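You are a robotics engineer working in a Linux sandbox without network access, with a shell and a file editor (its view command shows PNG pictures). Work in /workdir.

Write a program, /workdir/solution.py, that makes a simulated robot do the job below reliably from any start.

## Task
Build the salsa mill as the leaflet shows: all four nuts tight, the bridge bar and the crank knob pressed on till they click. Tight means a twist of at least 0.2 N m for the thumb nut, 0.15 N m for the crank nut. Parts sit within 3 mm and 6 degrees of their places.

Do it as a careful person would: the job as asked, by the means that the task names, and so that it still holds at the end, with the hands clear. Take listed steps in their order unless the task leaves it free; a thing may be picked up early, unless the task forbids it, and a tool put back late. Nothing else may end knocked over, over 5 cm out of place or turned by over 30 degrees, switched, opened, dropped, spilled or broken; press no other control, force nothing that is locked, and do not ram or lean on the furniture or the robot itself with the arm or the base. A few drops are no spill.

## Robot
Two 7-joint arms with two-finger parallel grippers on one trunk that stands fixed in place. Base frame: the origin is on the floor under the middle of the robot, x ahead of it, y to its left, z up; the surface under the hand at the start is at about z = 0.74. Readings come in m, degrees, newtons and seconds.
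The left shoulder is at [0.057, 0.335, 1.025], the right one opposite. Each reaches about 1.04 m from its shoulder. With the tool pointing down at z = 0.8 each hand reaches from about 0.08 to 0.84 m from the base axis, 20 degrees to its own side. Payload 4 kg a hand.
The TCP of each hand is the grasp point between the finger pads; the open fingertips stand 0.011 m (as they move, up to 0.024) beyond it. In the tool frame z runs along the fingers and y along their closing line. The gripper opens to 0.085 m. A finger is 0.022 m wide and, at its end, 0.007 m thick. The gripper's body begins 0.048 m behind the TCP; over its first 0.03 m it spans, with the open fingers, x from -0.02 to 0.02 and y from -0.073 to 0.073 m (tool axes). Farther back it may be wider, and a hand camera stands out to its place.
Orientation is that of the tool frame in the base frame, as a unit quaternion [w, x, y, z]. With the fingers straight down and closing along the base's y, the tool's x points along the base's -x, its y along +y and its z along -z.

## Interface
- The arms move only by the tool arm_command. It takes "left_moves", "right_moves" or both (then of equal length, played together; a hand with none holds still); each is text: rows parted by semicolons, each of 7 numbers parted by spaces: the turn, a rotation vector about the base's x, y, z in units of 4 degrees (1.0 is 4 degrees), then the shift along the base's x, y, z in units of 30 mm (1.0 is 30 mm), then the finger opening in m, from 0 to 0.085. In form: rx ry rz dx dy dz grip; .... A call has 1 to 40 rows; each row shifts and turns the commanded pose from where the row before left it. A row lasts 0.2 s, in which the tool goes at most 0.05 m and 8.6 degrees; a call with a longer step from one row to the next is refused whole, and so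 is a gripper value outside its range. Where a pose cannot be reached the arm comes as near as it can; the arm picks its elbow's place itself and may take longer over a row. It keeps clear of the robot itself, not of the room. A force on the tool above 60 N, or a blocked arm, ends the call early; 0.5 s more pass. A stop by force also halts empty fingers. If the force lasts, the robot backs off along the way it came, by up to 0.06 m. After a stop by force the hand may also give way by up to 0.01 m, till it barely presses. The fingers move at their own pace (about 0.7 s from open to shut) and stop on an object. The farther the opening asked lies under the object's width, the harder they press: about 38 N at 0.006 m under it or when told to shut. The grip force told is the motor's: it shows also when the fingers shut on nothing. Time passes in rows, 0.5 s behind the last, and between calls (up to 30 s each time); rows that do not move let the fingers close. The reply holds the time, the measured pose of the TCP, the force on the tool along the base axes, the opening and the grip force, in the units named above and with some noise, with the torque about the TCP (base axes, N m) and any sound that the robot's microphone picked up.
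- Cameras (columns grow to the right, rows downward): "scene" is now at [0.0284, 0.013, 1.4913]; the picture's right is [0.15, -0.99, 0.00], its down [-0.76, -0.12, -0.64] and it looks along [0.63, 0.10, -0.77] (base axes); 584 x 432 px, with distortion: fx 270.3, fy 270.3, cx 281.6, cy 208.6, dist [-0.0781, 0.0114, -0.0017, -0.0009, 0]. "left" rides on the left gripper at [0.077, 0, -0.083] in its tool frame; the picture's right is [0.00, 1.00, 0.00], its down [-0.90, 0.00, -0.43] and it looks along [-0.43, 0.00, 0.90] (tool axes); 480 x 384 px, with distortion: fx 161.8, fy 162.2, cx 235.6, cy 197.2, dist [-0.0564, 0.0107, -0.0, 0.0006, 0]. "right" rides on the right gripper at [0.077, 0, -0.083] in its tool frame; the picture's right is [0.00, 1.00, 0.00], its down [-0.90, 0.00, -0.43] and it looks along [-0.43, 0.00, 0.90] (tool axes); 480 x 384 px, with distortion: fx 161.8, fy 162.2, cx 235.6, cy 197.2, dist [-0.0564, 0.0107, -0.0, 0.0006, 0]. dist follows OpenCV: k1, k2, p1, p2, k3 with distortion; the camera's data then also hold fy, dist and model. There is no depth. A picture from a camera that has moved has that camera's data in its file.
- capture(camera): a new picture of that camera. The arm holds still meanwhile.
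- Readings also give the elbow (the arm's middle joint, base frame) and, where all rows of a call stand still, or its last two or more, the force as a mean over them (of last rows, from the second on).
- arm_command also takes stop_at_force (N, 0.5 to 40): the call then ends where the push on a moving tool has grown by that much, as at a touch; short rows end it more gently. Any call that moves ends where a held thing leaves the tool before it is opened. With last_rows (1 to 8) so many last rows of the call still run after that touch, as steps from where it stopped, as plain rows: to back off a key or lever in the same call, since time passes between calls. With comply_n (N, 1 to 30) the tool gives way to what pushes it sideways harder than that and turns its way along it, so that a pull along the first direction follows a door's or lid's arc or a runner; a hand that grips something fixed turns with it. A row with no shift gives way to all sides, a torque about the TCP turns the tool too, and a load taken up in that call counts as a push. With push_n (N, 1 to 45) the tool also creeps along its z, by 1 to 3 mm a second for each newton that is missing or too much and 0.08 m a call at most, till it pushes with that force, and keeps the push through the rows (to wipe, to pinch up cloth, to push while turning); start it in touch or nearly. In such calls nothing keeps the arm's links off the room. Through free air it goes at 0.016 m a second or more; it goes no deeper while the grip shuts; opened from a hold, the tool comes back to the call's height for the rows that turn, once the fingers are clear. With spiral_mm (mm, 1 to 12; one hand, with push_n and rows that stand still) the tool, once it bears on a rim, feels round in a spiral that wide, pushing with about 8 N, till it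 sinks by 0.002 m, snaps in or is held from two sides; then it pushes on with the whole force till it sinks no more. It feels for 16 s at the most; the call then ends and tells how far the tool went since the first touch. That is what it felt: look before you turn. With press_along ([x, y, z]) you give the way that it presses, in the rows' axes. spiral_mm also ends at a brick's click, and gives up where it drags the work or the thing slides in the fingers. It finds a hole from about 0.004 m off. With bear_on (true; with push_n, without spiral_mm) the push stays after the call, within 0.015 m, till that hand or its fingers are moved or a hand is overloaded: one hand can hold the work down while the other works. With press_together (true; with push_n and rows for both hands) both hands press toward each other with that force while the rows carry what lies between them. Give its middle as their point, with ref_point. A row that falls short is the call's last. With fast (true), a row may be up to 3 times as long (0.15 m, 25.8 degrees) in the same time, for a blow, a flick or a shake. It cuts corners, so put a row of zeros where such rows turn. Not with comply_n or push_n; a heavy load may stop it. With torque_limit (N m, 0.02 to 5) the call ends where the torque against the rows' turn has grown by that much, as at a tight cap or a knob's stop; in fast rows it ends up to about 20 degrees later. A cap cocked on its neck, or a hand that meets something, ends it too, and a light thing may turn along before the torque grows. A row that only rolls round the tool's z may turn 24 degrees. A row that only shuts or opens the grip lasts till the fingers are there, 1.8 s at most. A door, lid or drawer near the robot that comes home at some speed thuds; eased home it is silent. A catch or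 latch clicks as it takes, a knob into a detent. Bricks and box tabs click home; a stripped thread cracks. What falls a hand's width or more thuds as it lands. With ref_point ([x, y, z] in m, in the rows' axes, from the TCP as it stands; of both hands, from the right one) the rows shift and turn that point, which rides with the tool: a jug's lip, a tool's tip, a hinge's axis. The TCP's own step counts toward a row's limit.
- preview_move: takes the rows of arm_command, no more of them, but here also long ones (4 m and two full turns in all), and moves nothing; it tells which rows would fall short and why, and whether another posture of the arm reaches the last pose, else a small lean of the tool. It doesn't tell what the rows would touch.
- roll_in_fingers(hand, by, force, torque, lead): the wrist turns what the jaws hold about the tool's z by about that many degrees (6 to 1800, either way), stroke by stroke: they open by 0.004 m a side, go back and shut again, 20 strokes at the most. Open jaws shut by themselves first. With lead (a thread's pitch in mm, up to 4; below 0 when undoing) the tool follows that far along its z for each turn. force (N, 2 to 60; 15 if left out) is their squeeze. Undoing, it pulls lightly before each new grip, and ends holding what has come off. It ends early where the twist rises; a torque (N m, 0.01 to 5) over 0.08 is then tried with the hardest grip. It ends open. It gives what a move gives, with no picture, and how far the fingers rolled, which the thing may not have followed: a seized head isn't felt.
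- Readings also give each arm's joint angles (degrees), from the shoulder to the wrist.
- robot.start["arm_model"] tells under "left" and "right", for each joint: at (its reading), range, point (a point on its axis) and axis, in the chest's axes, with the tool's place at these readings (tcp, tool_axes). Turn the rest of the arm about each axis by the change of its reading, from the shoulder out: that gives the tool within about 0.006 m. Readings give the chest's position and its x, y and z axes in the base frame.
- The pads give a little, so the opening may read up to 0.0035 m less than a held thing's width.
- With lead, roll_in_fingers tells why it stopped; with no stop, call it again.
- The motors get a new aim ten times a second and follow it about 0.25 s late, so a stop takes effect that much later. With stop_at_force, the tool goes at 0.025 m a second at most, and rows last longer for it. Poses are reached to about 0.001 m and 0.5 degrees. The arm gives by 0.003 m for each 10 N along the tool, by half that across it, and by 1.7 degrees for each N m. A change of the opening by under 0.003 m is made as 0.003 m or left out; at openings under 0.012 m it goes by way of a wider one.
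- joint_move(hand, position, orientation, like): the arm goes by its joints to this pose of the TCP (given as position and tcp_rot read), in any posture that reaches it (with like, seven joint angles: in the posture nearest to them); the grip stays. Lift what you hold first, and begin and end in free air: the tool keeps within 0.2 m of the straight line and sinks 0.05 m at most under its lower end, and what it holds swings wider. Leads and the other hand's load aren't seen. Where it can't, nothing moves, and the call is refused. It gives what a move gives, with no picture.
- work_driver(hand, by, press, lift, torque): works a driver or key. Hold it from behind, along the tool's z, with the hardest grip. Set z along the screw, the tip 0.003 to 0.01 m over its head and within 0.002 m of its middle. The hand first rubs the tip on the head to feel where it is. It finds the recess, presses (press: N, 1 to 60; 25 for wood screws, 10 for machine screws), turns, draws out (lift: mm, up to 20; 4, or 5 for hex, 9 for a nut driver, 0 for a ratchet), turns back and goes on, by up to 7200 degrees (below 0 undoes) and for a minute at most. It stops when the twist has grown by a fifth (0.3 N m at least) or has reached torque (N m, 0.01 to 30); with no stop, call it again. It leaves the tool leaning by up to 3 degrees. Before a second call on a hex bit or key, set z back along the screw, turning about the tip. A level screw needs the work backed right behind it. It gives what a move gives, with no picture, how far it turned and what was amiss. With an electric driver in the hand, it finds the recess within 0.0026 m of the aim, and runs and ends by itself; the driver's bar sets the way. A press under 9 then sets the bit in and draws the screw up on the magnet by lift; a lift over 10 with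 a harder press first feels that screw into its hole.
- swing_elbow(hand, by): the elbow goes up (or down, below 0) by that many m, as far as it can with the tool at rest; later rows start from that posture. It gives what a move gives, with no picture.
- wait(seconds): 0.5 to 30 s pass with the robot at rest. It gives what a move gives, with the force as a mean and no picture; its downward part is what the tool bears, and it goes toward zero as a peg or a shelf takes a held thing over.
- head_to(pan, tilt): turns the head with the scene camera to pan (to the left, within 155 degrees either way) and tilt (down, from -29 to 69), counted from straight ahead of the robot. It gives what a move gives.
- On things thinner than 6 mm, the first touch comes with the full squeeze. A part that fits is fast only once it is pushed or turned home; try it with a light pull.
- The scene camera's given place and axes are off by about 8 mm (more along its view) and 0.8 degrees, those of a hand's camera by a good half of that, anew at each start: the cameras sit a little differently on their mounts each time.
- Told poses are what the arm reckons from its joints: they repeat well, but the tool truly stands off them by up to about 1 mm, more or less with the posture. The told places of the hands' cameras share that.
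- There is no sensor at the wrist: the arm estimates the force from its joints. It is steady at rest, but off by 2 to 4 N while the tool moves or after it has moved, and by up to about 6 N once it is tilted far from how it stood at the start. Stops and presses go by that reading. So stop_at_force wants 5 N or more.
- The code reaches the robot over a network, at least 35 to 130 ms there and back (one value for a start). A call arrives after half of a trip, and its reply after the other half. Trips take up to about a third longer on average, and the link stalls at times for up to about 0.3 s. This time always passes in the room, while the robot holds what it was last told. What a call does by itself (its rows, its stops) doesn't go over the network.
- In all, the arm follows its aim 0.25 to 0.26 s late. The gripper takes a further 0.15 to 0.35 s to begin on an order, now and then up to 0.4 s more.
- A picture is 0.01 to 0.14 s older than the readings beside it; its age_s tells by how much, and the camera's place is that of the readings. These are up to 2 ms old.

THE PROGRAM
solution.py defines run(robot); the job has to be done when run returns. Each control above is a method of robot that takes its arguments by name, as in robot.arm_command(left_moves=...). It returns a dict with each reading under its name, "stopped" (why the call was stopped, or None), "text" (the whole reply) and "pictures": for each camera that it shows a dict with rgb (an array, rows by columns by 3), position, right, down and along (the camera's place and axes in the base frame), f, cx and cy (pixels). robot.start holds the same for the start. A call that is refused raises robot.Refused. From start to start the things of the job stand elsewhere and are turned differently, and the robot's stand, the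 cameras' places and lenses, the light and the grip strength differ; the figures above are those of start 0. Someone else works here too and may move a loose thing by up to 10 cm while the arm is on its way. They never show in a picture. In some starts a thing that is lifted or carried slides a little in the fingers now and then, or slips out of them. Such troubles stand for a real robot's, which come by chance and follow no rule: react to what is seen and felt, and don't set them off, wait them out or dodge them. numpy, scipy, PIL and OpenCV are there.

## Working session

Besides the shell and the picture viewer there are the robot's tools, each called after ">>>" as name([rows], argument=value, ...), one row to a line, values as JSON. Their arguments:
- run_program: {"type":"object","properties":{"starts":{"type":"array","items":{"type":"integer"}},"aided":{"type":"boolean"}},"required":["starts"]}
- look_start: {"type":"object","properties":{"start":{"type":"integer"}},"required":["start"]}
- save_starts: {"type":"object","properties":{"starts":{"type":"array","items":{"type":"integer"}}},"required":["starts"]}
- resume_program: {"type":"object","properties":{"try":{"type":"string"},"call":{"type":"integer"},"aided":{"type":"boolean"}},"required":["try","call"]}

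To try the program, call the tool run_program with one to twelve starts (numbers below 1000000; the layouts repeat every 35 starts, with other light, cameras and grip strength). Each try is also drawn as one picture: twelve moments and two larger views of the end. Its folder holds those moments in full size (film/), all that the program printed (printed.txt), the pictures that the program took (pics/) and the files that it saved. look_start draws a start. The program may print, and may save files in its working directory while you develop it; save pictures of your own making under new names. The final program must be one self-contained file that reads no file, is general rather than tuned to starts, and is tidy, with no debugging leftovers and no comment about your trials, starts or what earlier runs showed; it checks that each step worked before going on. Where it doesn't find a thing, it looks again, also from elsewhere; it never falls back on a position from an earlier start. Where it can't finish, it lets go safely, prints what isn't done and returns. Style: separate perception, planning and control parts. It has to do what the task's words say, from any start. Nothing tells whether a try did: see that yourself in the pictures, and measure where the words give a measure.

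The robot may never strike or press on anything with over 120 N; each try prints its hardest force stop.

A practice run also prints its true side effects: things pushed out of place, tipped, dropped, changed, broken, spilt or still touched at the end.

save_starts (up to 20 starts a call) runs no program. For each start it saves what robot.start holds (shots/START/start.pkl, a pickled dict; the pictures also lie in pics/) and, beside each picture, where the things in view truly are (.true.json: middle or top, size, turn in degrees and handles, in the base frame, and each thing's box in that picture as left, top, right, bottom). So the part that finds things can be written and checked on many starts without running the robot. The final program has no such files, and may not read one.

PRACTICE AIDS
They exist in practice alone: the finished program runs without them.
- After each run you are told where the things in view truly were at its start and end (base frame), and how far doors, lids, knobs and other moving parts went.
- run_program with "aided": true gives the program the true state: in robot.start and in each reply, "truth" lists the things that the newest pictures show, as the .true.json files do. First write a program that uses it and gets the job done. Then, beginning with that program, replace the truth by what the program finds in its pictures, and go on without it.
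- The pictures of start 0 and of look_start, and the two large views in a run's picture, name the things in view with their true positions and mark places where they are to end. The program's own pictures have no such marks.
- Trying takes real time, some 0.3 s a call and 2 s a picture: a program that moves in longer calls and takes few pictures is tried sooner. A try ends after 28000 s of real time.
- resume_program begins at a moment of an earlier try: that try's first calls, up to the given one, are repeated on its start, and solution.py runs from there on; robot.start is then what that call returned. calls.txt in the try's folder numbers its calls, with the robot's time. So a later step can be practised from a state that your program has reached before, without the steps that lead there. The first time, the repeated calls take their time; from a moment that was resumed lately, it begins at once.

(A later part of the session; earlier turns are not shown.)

View /workdir/view/m.png

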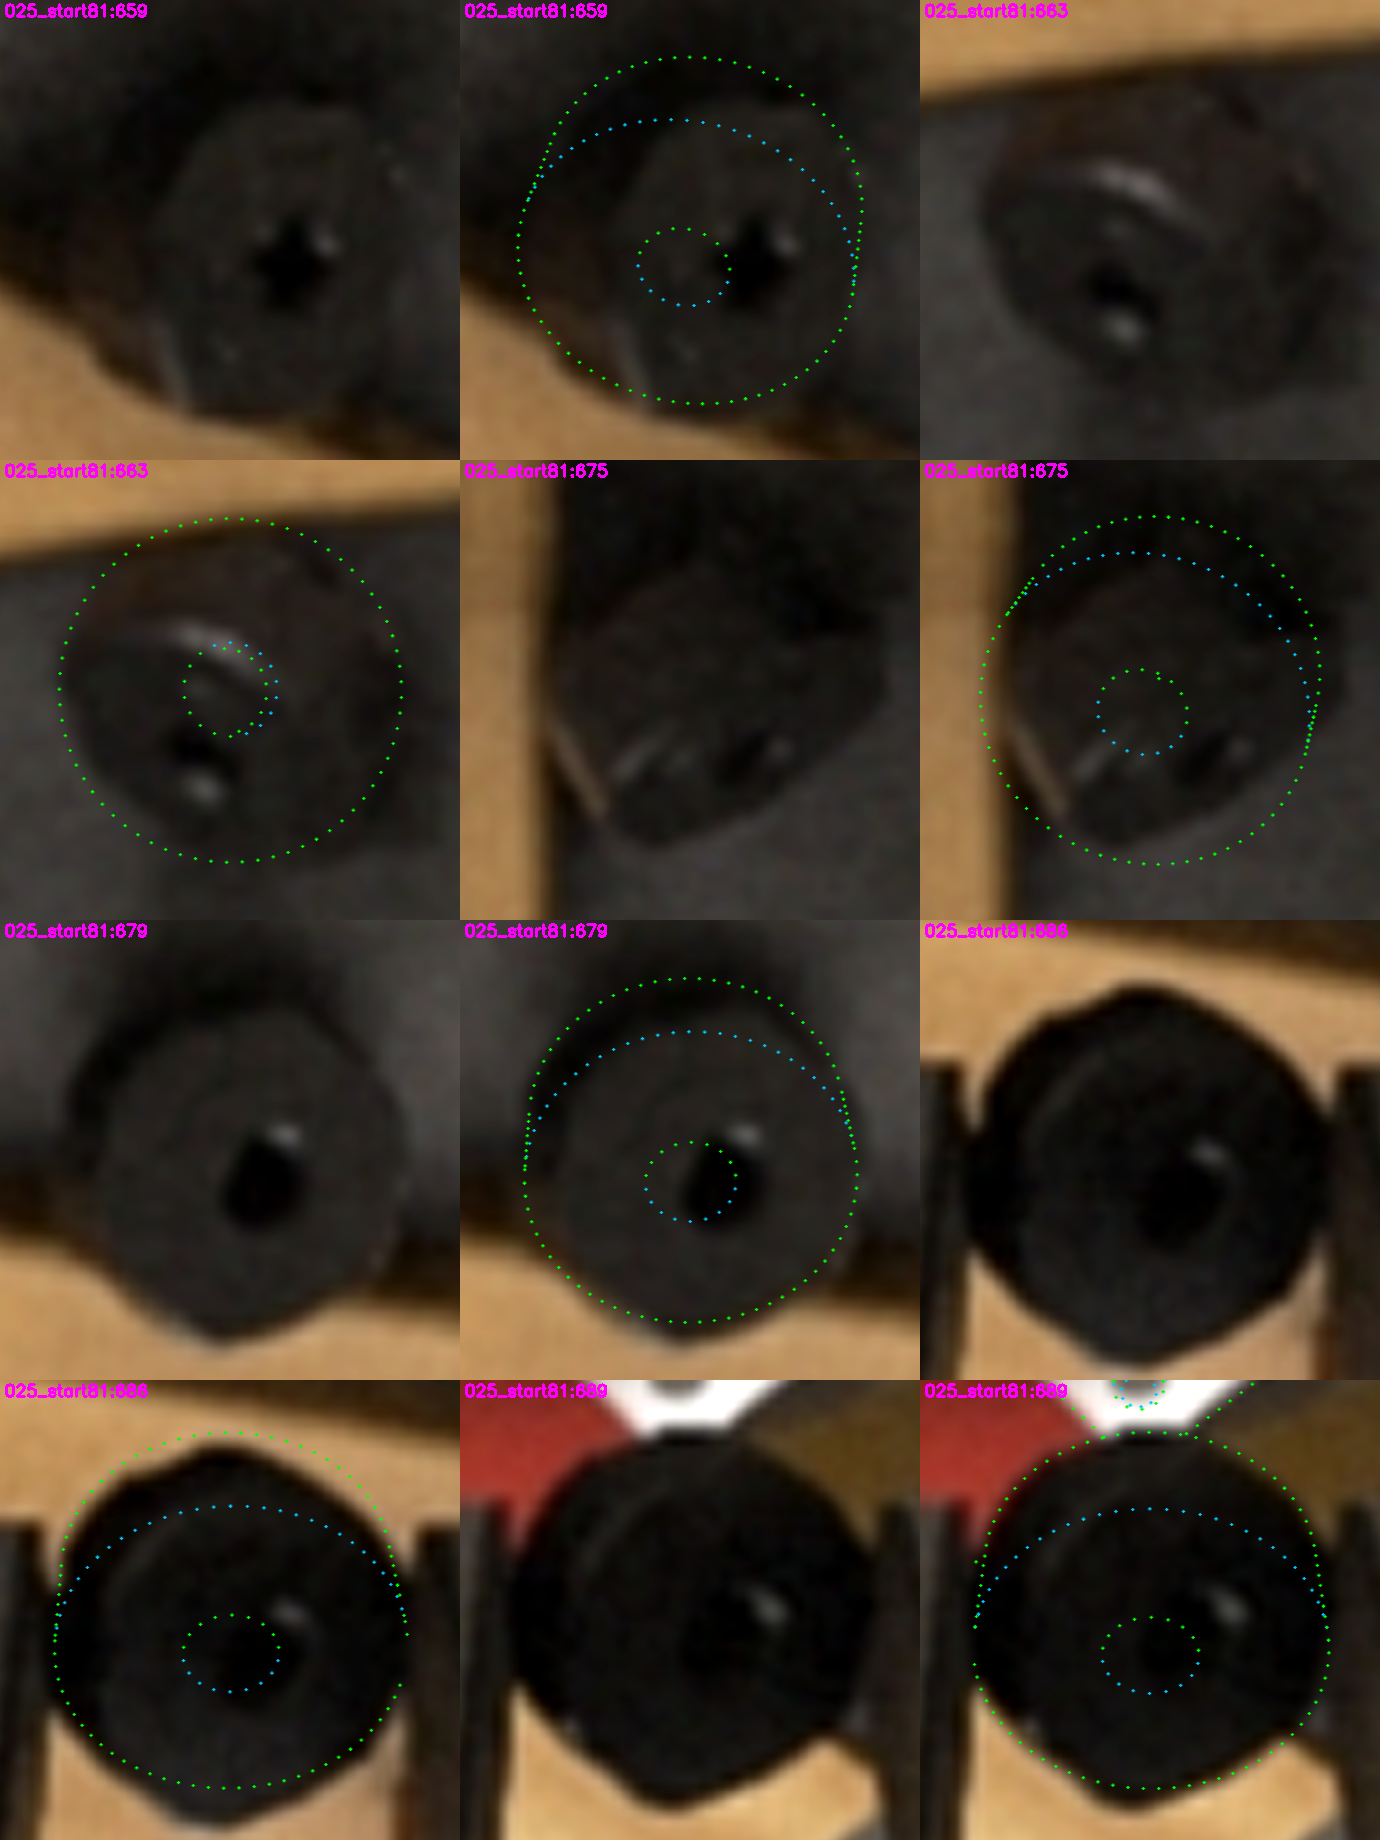

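```bash
cd /workdir; wc -l src/*.py; cat src/r_job.py
```

```text
   132 src/a_geometry.py
   195 src/b_shapes.py
   120 src/c_models.py
   178 src/d_view.py
    54 src/e_calibrate.py
   152 src/f_layers.py
   241 src/g_search.py
   263 src/h_scene.py
    81 src/k_reach.py
    85 src/l_room.py
    84 src/m_grasps.py
   347 src/n_plan.py
   155 src/p_arm.py
   333 src/q_skills.py
   231 src/r_job.py
  2651 total


# ======================================================================================
# The job
# ======================================================================================

class GiveUp(Exception):
    """A step cannot be finished."""


class Job:
    """The steps of the leaflet. Each is checked, and tried again from a fresh look if it did not work."""

    def __init__(self, robot):
        self.link, self.scene = Link(robot), Scene()
        self.hands = Skills(self.link, self.scene)
        self.planner = self.hands.planner
        self.last_seen = {}

    def persist(self, what, attempt, tries=10):
        """Repeats an attempt till it returns something."""
        for _ in range(tries):
            try:
                self.hands.empty_hands()
                result = attempt()
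                if result:
                    return result
            except Setback as setback:
                if str(setback) != getattr(self, "said", None):  #DEV
                    self.said = str(setback)  #DEV
                    print(f"{what}: {setback}.")  #DEV
                note("SETBACK", setback)  #DEV
                if isinstance(setback, Dropped):
                    self.lose(setback.thing)
        raise GiveUp(what)

    # ---- knowing where things are ----

    def take_stock(self):
        """Surveys the table; the things found at first serve to calibrate the cameras for a second search."""
        left, right = map(self.hands.survey, self.hands.arms)
        for arm, views in zip(self.hands.arms, (left, right)):
            arm.camera.mount, arm.camera.grey = calibrate_mount(views), table_grey(views)
        self.scene.take_stock(left + right)
        for views in (left, right):
            sharpen_mount(views, self.scene.things)
        self.scene.take_stock(left + right)
        return self.scene.of(BASE)

    def lose(self, thing, mistaken=False):
        """Forgets a thing; where it was seen by mistake, it is not taken to be again while another place will do."""
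        self.scene.things.remove(thing)
        self.scene.ruled_out += [thing] * mistaken
        self.last_seen[thing.kind] = thing.middle

    def hunt(self, kind):
        """Looks for a missing part: where it was last seen, round the mill, and then all over the table."""
        places = [self.last_seen.pop(kind)] if kind in self.last_seen else []
        for place in places:
            place = np.r_[place[:2], BOARD_Z + 0.02]
            search = self.scene.search_near(self.hands.look_at(place, 0.17, 3), place, 0.19)
            found = search.find(kind, highest=self.scene.top_near(place))
            if found:
                break
        else:
            views = [view for arm in self.hands.arms for view in self.hands.survey(arm)]
            found = Search(views, self.scene.low, self.scene.high, self.scene.things, self.scene.ruled_out).find(kind)
        if not found:
            self.scene.ruled_out.clear()
            raise Setback(f"no {kind.name} is to be seen")
        self.scene.things += found

    def inspect(self, thing, seat=None):
        """Takes a close look at a loose thing, and at the mill if that is near; loses it if it is gone."""
        views = self.hands.look_at(thing.middle, 0.05 + 0.35 * thing.kind.shape.radius)
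        if seat and seat.is_near(thing):
            if not self.scene.follow_seat(seat.host, views):
                self.hands.find_mill()
                raise Setback("the mill has moved")
            if self.scene.sits_at(thing, seat.nearest_goal(thing), views):
                return
        if thing.misses > 2 or not self.scene.confirm(thing, views):
            self.lose(thing, mistaken=True)
            raise Setback(f"the {thing.kind.name} is not where it was")
        self.scene.refresh_neighbours(thing, views)

    # ---- steps ----

    def bring_base_near(self):
        """Makes one move toward having the base within easy reach; returns it once it is."""
        self.hands.find_mill()
        base = self.scene.base
        site = self.planner.mill_site(base)
        way = np.linspace(base.pose.p, base.pose.p if site is None else site, 8)
        if norm(way[-1] - way[0]) < 0.012:
            self.planner.keep_clear = [base.pose.p]
            return base
        self.planner.keep_clear = list(way)
        for thing in self.scene.loose():
            gap = min(norm((thing.cloud - point)[:, :2], axis=1).min() for point in way[1:])
            on_table = thing.cloud[:, 2].min() < BOARD_Z - 5 * MM
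            if gap < (0.112 if on_table else 0.102) and any(self.planner.ways_aside(thing)):
                self.inspect(thing)
                self.hands.carry_out(self.planner.ways_aside(thing))
                return None
        self.hands.drag(base, unit(site - way[0]) * min(norm(site - way[0]), 0.07))
        return None

    def install(self, kind, seat):
        """Brings a part of this kind onto a seat, and sees it sit there."""
        def attempt():
            if not self.scene.loose(kind):
                self.hunt(kind)
            thing = min(self.scene.loose(kind), key=lambda thing: norm(thing.pose.p - seat.nearest_goal(thing).p))
            self.inspect(thing, seat)
            goal = seat.nearest_goal(thing)
            note("inspected", kind.name, mm(thing.pose.p), "off", mm(thing.pose.p - goal.p, 1), round(thing.pose.tilt, 1), round(misplacement(thing, goal), 2))  #DEV
            if misplacement(thing, goal) <= 1:
                self.scene.build_in(thing, seat.host, goal)
                return thing
            self.hands.carry_out(self.planner.next_moves(thing, seat))
            return None
        return self.persist(f"put the {kind.name} in its place", attempt, 16)

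    def tighten(self, nut, thread, crank=None, skew=0):
        """Screws a nut down and sees it sit there; a crank under it is held, and first turned back by its skew."""
        offset, skews = Pose([*nut.host.pose.local(nut.pose.p)[:2], thread.seated]), iter([skew])

        def attempt():
            if crank:
                self.point_crank(crank, 25)
            with self.hands.at_nut(nut, nut.host.pose.p[2] + thread.seated, crank) as (arm, tool, holder):
                if next(skews, 0):
                    self.hands.reseat_crank(arm, holder, -skew)
                    arm.move(tool.raised(0.02))
                    self.hands.close_in(arm, tool)
                tight = self.hands.screw_down(arm, tool, thread)
            views = self.hands.look_over(nut, 0.042, arm=arm)
            return self.scene.nut_is_down(nut, nut.host.pose @ offset, views) and tight
        self.persist(f"tighten the {nut.kind.name}", attempt, 6)

    def point_crank(self, crank, within):
        """Swings the crank till it points along the ring, as on the leaflet, to within an angle."""
        ring = self.scene.of(RING)[0]
        for _ in range(16):
            if abs(wrap(crank.pose.yaw - ring.pose.yaw)) < within:
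                break
            self.hands.swing_crank(crank, ring.pose.yaw)
            self.hands.look_over(crank)

    def fasten_crank(self, crank, nut):
        """Tightens the crank nut; slackens it and starts anew while that leaves the crank askew on its square."""
        def slacken():
            with self.hands.at_nut(nut, nut.pose.p[2], crank) as (arm, _, _):
                return arm.twist(-250, CRANK_THREAD.pitch, 1)

        def skew():
            return self.persist("see how the crank sits", lambda: self.hands.gauge_crank(crank), 3)

        self.tighten(nut, CRANK_THREAD, crank)
        for _ in range(4):
            if abs(skew()) < 4.8:
                break
            self.persist("slacken the crank nut", slacken, 4)
            self.tighten(nut, CRANK_THREAD, crank, skew())

    def click_on(self, kind, seat, spots):
        thing, spots = self.install(kind, seat), itertools.cycle(spots)

        def attempt():
            if not thing.clicked:
                self.hands.press(thing, next(spots))
            return thing.clicked
        self.persist(f"press the {kind.name} on till it clicks", attempt, 4)
        return thing

    def straighten(self, ring, bar, crank):
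        """Takes up the play: sets the hopper in the middle and the crank along the ring, as on the leaflet."""
        leeway = (1 + 0.15 * i for i in itertools.count())

        def attempt():
            stray, slack = self.scene.stray(bar.host, self.hands.look_over(crank)), next(leeway)
            note("crank yaw", round(wrap(crank.pose.yaw - ring.pose.yaw), 1), "stray", mm(stray, 1))  #DEV
            if norm(stray) > 1.4 * MM * slack:
                self.hands.draw(bar, crank, -stray)
            elif abs(wrap(crank.pose.yaw - ring.pose.yaw)) > 2 * slack:
                self.hands.swing_crank(crank, ring.pose.yaw)
            else:
                return True
            return False
        self.persist("set the hopper and the crank straight", attempt, 8)

    def build(self):
        self.persist("find the base", self.take_stock, 2)
        base = self.persist("bring the base within reach", self.bring_base_near, 16)
        self.install(BOWL, seat_on(base, 20, 4, 3))
        for rod in RODS:
            self.install(LEG, seat_on(base, 20, 128, 40, rod))
        ring = self.install(RING, seat_on(base, 120, 28, 15, yaws=self.planner.ring_yaws(base)))
        for rod in RODS:
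            self.tighten(self.install(THUMB_NUT, seat_on(base, 135.5, 12.5, 8, rod)), THUMB_THREAD)
        hopper = self.install(HOPPER, seat_on(ring, -12, 20, 2.5, yaws=(0, 180)))
        sieve = self.install(SIEVE, seat_on(hopper, 4, 16, 8))
        along = hopper.pose.yaw - sieve.pose.yaw
        rotor = self.install(ROTOR, seat_on(sieve, 3, 23, 15, yaws=(along, along + 180)))
        self.install(SPRING, seat_on(rotor, 30, 56, 30))
        bar = self.click_on(BAR, seat_on(hopper, 60, 33, 3, yaws=(0, 180)), [(30, 0, 8), (-30, 0, 8)])
        ahead = 180 * round(wrap(ring.pose.yaw - rotor.pose.yaw) / 180)
        crank = self.install(CRANK, seat_on(rotor, 66, 20, 4, yaws=[ahead]))
        self.fasten_crank(crank, self.install(CRANK_NUT, seat_on(rotor, 82, 5, 3.5)))
        self.click_on(KNOB, seat_on(crank, 8, 24, 14, (64, 0)), [(0, 0, 44)])
        self.straighten(ring, bar, crank)

    def clear_away(self):
        """Puts down what the hands hold and takes them well clear of the work."""
        for step in (self.hands.empty_hands, *(functools.partial(self.hands.park, arm) for arm in self.hands.arms)):
            try:
                step()
            except Setback as setback:
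                print(f"While clearing away: {setback}.")


def run(robot):
    job = Job(robot)
    try:
        job.build()
        print("The salsa mill is built.")
    except GiveUp as step:
        print(f"Not done: could not {step}; the leaflet's later steps are left undone.")
    finally:
        job.clear_away()
```

```bash
cd /workdir; cat src/q_skills.py
```

```text
# ======================================================================================
# Control: skills
# ======================================================================================

# Poses for a view of one half of the table: x, y, z, yaw, lean ahead, lean outward.
SURVEY = [(0.45, 0.45, 0.97, 65, 0, 0), (0.62, 0.45, 0.97, 130, 10, 10), (0.68, 0.28, 0.97, 175, 25, 0),
          (0.55, 0.48, 0.96, 245, 5, 20), (0.40, 0.25, 0.96, 290, -10, 5), (0.55, 0.05, 0.94, 270, 10, -15),
          (0.66, 0.03, 0.95, 180, 30, -10), (0.56, 0.12, 0.94, 100, 5, 0), (0.44, 0.0, 0.95, 40, 0, -15)]
MOST_PRESS = 52
NUT_OPENING = 0.038


class Skills:
    """What the hands can do. One arm works at a time while the other waits at its side."""

    def __init__(self, link, scene):
        self.link, self.scene = link, scene
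        self.arms = [Arm(link, "left"), Arm(link, "right")]
        self.planner = Planner(scene, self.arms)

    # ---- getting about ----

    def other(self, arm):
        return self.arms[arm is self.arms[0]]

    def use(self, arm):
        self.park(self.other(arm))
        if arm.is_wound_up and not arm.load:
            self.park(arm)

    def park(self, arm):
        home = Pose([0.45, 0.56 * arm.side, 1.05], tool_rotation(180 * arm.side))
        if not arm.is_at(home, 0.05, 180):
            self.travel(arm, home)
        if arm.is_wound_up:
            arm.unwind(home)

    def travel(self, arm, target, opening=None):
        """Lifts the hand, takes it over all things and lets it down to a pose; near things it goes by touch."""
        opening = arm.asked if opening is None else opening
        for _ in range(3):
            way = self.planner.path(arm, target, opening)
            rise = way[0].p[2] - arm.pose.p[2]
            if rise > 0.012 and not arm.feel(arm.pose.raised(min(rise, 0.05)), force=20):
                continue
            arm.asked = opening
            drop = way[-1].p[2] - target.p[2]
            if not arm.move(*way, target.raised(min(drop, 0.05) if drop > 0.012 else 0)):
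                self.regain_posture(arm, way[-1])
            elif drop > 0.012 and not arm.feel(target, force=15):
                break
            if arm.is_at(target, 0.008):
                return
        raise Setback(f"the {arm.name} hand did not get to where it was sent")

    def regain_posture(self, arm, target):
        """Gets an arm that fell short on its way over to the target by its joints, well above all things."""
        high = max(self.planner.room().tops[:160].max() + 0.07, arm.pose.p[2]) if not arm.is_at(target, 0.03, 15) else None
        note("regain", arm.name, high)  #DEV
        if high:
            arm.move(arm.pose.raised(min(high, 1.08) - arm.pose.p[2]))
            arm.unwind(target.raised(max(min(high, 1.08) - target.p[2], 0)))

    def close_in(self, arm, tool):
        """Advances the open hand along its axis to a pose, by touch."""
        for back in (0.02, 0.008, 0):
            if not arm.feel(backed_off(tool, back)) and not arm.is_at(backed_off(tool, back), 2.5 * MM):
                self.withdraw(arm)
                raise Setback(f"something is in the {arm.name} hand's way")

    def withdraw(self, arm, opening=None):
        if opening is not None:
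            arm.grip(opening)
        arm.feel(backed_off(arm.pose), force=20)

    # ---- looking ----

    def survey(self, arm):
        """Views of the half of the table on an arm's side."""
        self.use(arm)
        room, views = self.planner.room(), []
        for x, y, z, yaw, ahead, outward in SURVEY:
            lean = lean_toward(X_AXIS, ahead) + lean_toward(Y_AXIS * arm.side, outward)
            tool = Pose([x, 0.05 + y * arm.side, z], tool_rotation(yaw * arm.side, lean))
            tool = tool.raised(max(room.lift_needed(tool, arm.body(FULL_OPENING)), 0))
            if arm.reach.posture(tool)[0] < arm.reach.longest:
                self.travel(arm, tool, FULL_OPENING)
                views.append(arm.look())
        return views

    def look_at(self, point, distance, count=2, arm=None, **choices):
        arm = arm or self.planner.nearest_arm(point)
        self.use(arm)
        views = []
        for tool in self.planner.viewpoints(arm, point, distance, count, **choices):
            self.travel(arm, tool, None if arm.load else FULL_OPENING)
            views.append(arm.look())
        if not views:
            raise Setback("no hand can get a view of the place")
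        return views

    # ---- taking and setting down ----

    def take_hold(self, plan):
        """Looks once more from just short of the grasp, closes in and shuts the fingers."""
        arm, thing, grasp = plan.arm, plan.thing, plan.grasp
        self.travel(arm, backed_off(plan.start @ grasp.tool), plan.opening)
        self.scene.shift(thing, plan.start)
        thing.misses += 1
        if not self.scene.is_still_there(thing, arm.look()):
            raise Setback(f"the {thing.kind.name} is no longer where it was")
        self.planner.failed.append(plan)
        self.close_in(arm, thing.pose @ grasp.tool)
        arm.grip(0)
        if not max(grasp.width - 4.5 * MM, MM) < arm.opening < grasp.width + 3 * MM:
            self.withdraw(arm, max(plan.opening, arm.opening + 4 * MM))
            raise Setback(f"the fingers did not close on the {thing.kind.name} as planned")
        self.planner.failed.remove(plan)
        thing.misses = 0

    def pick(self, plan):
        arm, thing = plan.arm, plan.thing
        self.take_hold(plan)
        arm.load = Load(thing, arm.pose, plan.grasp)
        if not arm.feel(arm.pose.raised(PICK_LIFT), force=20):
            self.planner.failed.append(plan)
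            arm.feel(plan.start @ plan.grasp.tool)
            self.withdraw(arm, plan.opening)
            raise Setback(f"the {thing.kind.name} does not come away freely")
        arm.load.measure(arm.look(), self.scene.besides(thing))

    def hover(self, arm, seat):
        """Brings a load over its seat and looks at both; returns the pose that the load is to have."""
        load, room = arm.load, self.planner.room(arm.load.thing)
        for _ in range(4):
            ways = itertools.chain(*(self.planner.transfers(load.thing, seat, squeeze, room, (arm, load.grasp))
                                     for squeeze in SQUEEZES))
            plan = next(ways, None)
            if plan is None:
                raise Setback(f"the {load.thing.kind.name} cannot be set down the way it lies in the fingers")
            self.travel(arm, plan.key_poses()[3])
            view = arm.look()
            if not load.measure(view, self.scene.besides(load.thing)) and seat.host:
                continue
            if seat.host and not self.scene.follow_seat(seat.host, [view]):
                self.find_mill(arm)
                continue
            goal = seat.goal(plan.offset)
            if arm.is_at((goal @ load.grasp.tool).raised(seat.engage + HOVER), 0.01, 6):
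                return goal
        raise Setback(f"the {load.thing.kind.name} does not keep still in the fingers")

    def lower(self, arm, seat, goal):
        """Lets a load down onto its seat by touch; tells whether it went deep enough."""
        load, tool = arm.load, goal @ arm.load.grasp.tool
        for height in (0.011, 0.004):
            arm.feel(tool.raised(seat.engage + height))
        touched = not arm.feel(tool.raised(seat.engage + 2 * MM), tool.raised(-2.5 * MM), force=10, step=4 * MM)
        note("lowered", touched, mm(arm.pose.p - tool.p, 1))  #DEV
        if not (touched and seat.host and arm.pose.p[2] - tool.p[2] > seat.slack):
            return True
        arm.search_hole(3 * MM)
        note("spiral", mm(arm.pose.p - tool.p, 1))  #DEV
        load.measure(arm.look(), self.scene.besides(load.thing))
        return load.thing.pose.p[2] - goal.p[2] <= seat.slack and angle_between(load.thing.pose.axis, goal.axis) < 15

    def set_down(self, arm, seat):
        thing = arm.load.thing
        for _ in range(3):
            clicks = self.link.clicks
            goal = self.hover(arm, seat)
            if self.lower(arm, seat, goal):
                self.withdraw(arm, release_opening(arm.opening))
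                thing.pose, thing.clicked = goal, self.link.clicks > clicks
                return
            self.look_over(seat.host, arm=arm)
        raise Setback(f"the {thing.kind.name} does not go onto its seat")

    def carry_out(self, plans):
        """Makes the first of these moves that the robot itself finds to be within its reach."""
        for plan in itertools.islice(plans, 12):
            self.use(plan.arm)
            note("plan", plan.thing.kind.name, plan.arm.name, "seat" if plan.seat.host else "aside", round(plan.cost, 1), "lean", [round(angle_between(p.axis, -UP)) for p in plan.key_poses()[1::3]], "open", mm(plan.opening))  #DEV
            if plan.arm.can_follow(plan.key_poses()):
                self.pick(plan)
                self.set_down(plan.arm, plan.seat)
                self.planner.put_aside += [] if plan.seat.host else [plan.thing]
                return
            self.planner.failed.append(plan)
        raise Setback("no grasp is within reach")

    def empty_hands(self):
        """Puts whatever the hands hold on free ground."""
        for arm in self.arms:
            if arm.load:
                self.set_down(arm, self.planner.seat_for_load(arm))

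    def find_mill(self, arm=None):
        if not self.scene.find_mill(self.look_at(self.scene.base.pose.p + UP * 0.04, 0.14, 3, arm)):
            raise Setback("the base is not to be seen")

    def look_over(self, part, distance=0.08, **choices):
        """Takes a fresh look at a part of the mill; returns the views."""
        for _ in range(2):
            views = self.look_at(part.pose.apply(UP * part.kind.shape.cloud[:, 2].max()), distance, **choices)
            if self.scene.follow_seat(part, views):
                return views
            self.find_mill(choices.get("arm"))
        raise Setback(f"the {part.kind.name} is not to be seen on the mill")

    # ---- work on the mill ----

    def drag(self, base, shift):
        """Slides the base over the table by the rod that leads the way."""
        seat = Seat(None, [base.pose.shifted(shift)])
        ways = self.planner.transfers(base, seat)
        plan = next((way for way in ways if base.pose.R @ way.grasp.pinched @ unit(shift) > 0.035), None)
        if plan is None:
            raise Setback("no rod of the base is within reach")
        self.use(plan.arm)
        note("drag", plan.arm.name, round(plan.cost, 1), mm(shift))  #DEV
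        self.take_hold(plan)
        rod, goal = plan.grasp.pinched, dragged(base.pose, plan.grasp.pinched, shift)
        if plan.arm.feel(plan.arm.pose.shifted(goal.apply(rod) - base.pose.apply(rod)), force=25):
            self.scene.shift(base, goal)
        self.withdraw(plan.arm, 0.03)

    def upright_hand(self, point, opening, own, arms=None, yaws=None):
        """Brings a hand upright over a point; returns its arm and the pose that has its fingertips there."""
        for _, arm, tool in self.planner.upright_tools(point, opening, own, arms, yaws)[:6]:
            self.use(arm)
            if arm.can_follow([backed_off(tool), tool]):
                self.travel(arm, backed_off(tool), opening)
                return arm, tool
        raise Setback(f"no hand can reach the {own.kind.name} from above")

    def press(self, thing, spot):
        """Presses on a spot of a thing with the shut fingertips, ever harder till it clicks."""
        arm, tool = self.upright_hand(thing.pose.apply(np.array(spot) * MM), 0, thing)
        clicks = self.link.clicks
        arm.feel(tool.raised(0.015))
        unloaded = arm.force[2]
        arm.feel(tool.raised(-6 * MM), force=10, step=3 * MM)
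        for _ in range(20):
            if self.link.clicks > clicks or arm.force[2] - unloaded > MOST_PRESS or arm.pose.p[2] < tool.p[2] - 0.01:
                break
            arm.move(arm.pose.raised(-1.5 * MM))
        thing.clicked = self.link.clicks > clicks
        arm.move(arm.pose.raised(0.05), step=0.015)

    def swing_crank(self, crank, yaw):
        """Turns the crank some way toward a yaw by closing the fingers loosely round its knob, or its bare pin."""
        handle = self.scene.carried_by(crank)[-1]
        height, width = (34, 29) if handle.kind is KNOB else (20, 9)
        goal = upright(crank.pose.p, crank.pose.yaw + np.clip(wrap(yaw - crank.pose.yaw), -12, 12))
        point = goal.apply(np.array([64, 0, height]) * MM)
        arm, tool = self.upright_hand(point, 0.07, handle, yaws=(goal.yaw, goal.yaw + 180))
        self.close_in(arm, tool)
        arm.grip(width * MM)
        self.scene.shift(crank, crank.pose.turned(turn(UP, goal.yaw - crank.pose.yaw)))
        self.withdraw(arm, 0.05)

    def draw(self, bar, crank, shift):
        """Takes the bar by the half that the crank leaves free and moves it a little way sideways."""
        point = bar.pose.p - heading(bar.pose.yaw) * np.copysign(0.04, bar.pose.R[:, 0] @ crank.pose.R[:, 0])
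        arm, tool = self.upright_hand(point + UP * 2.5 * MM, 0.036, bar, yaws=(bar.pose.yaw, bar.pose.yaw + 180))
        self.close_in(arm, tool)
        arm.grip(0)
        arm.feel(arm.pose.shifted(shift), force=10)
        self.scene.shift(bar.host, bar.host.pose.shifted(shift))
        self.withdraw(arm, 0.036)

    @contextlib.contextmanager
    def at_nut(self, nut, level, crank):
        """Has a hand open round a nut that goes down to a level; the other hand keeps a crank under it from turning.

        Yields the nut's arm with its pose, and the other arm.
        """
        holder, hold = self.planner.crank_holds(crank.pose)[0][1:] if crank else (None, None)
        point = np.r_[nut.pose.p[:2], level + 7 * MM]
        arm, tool = self.upright_hand(point, NUT_OPENING, nut, holder and [self.other(holder)])
        if not self.scene.follow_seat(nut.host, [arm.look()]):
            self.look_over(nut, arm=arm)
            raise Setback("the mill has moved")
        tool = tool.shifted((nut.pose.p - point) * [1, 1, 0])
        try:
            if holder:
                self.travel(holder, backed_off(hold, 0.05), 0.035)
                self.close_in(holder, hold)
                holder.grip(0.01)
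            self.close_in(arm, tool)
            yield arm, tool, holder
        finally:
            self.withdraw(arm, NUT_OPENING)
            if holder and holder.is_at(hold, 0.03, 20):
                self.withdraw(holder, 0.035)

    def gauge_crank(self, crank):
        """Looks under the crank from both sides; returns how far it is turned against the square of its shaft."""
        sides = crank.pose.yaw + np.array([75, 90, 105, 255, 270, 285])
        return self.scene.skew(crank, self.look_over(crank.host, 0.05, yaws=sides))

    def reseat_crank(self, arm, holder, angle):
        """Turns the crank on its square and runs the slack nut down on it.

        The hand bears on the nut meanwhile, so that friction keeps the shaft from turning along.
        """
        wound_back = arm.pose.turned(turn(UP, 65))
        for stroke in range(4):
            arm.move(wound_back.raised(0.02))
            self.close_in(arm, wound_back)
            arm.grip(0)
            arm.roll_bearing(0, 20, bear_on=True)
            if stroke == 0:
                holder.move(holder.pose.turned(turn(UP, angle), arm.pose.p))
            still_slack = arm.roll_bearing(-130, 20, torque_limit=CRANK_THREAD.torque)
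            arm.grip(NUT_OPENING)
            arm.move(arm.pose.raised(0.035))  # in one row: a push leaves the arm's aim lower than the hand
            if not still_slack:
                break

    def screw_down(self, arm, tool, thread):
        """Turns the nut at this pose of the hand till it is tight; tells whether it is."""
        stops = 0
        for _ in range(8):
            rolled, reason = arm.twist(720, thread.pitch, thread.torque)
            stops = stops + 1 if "rose to the torque" in reason else 0
            if stops and rolled < 90 or "nothing" in reason:
                break
            arm.feel(tool)
        return stops > 0
```

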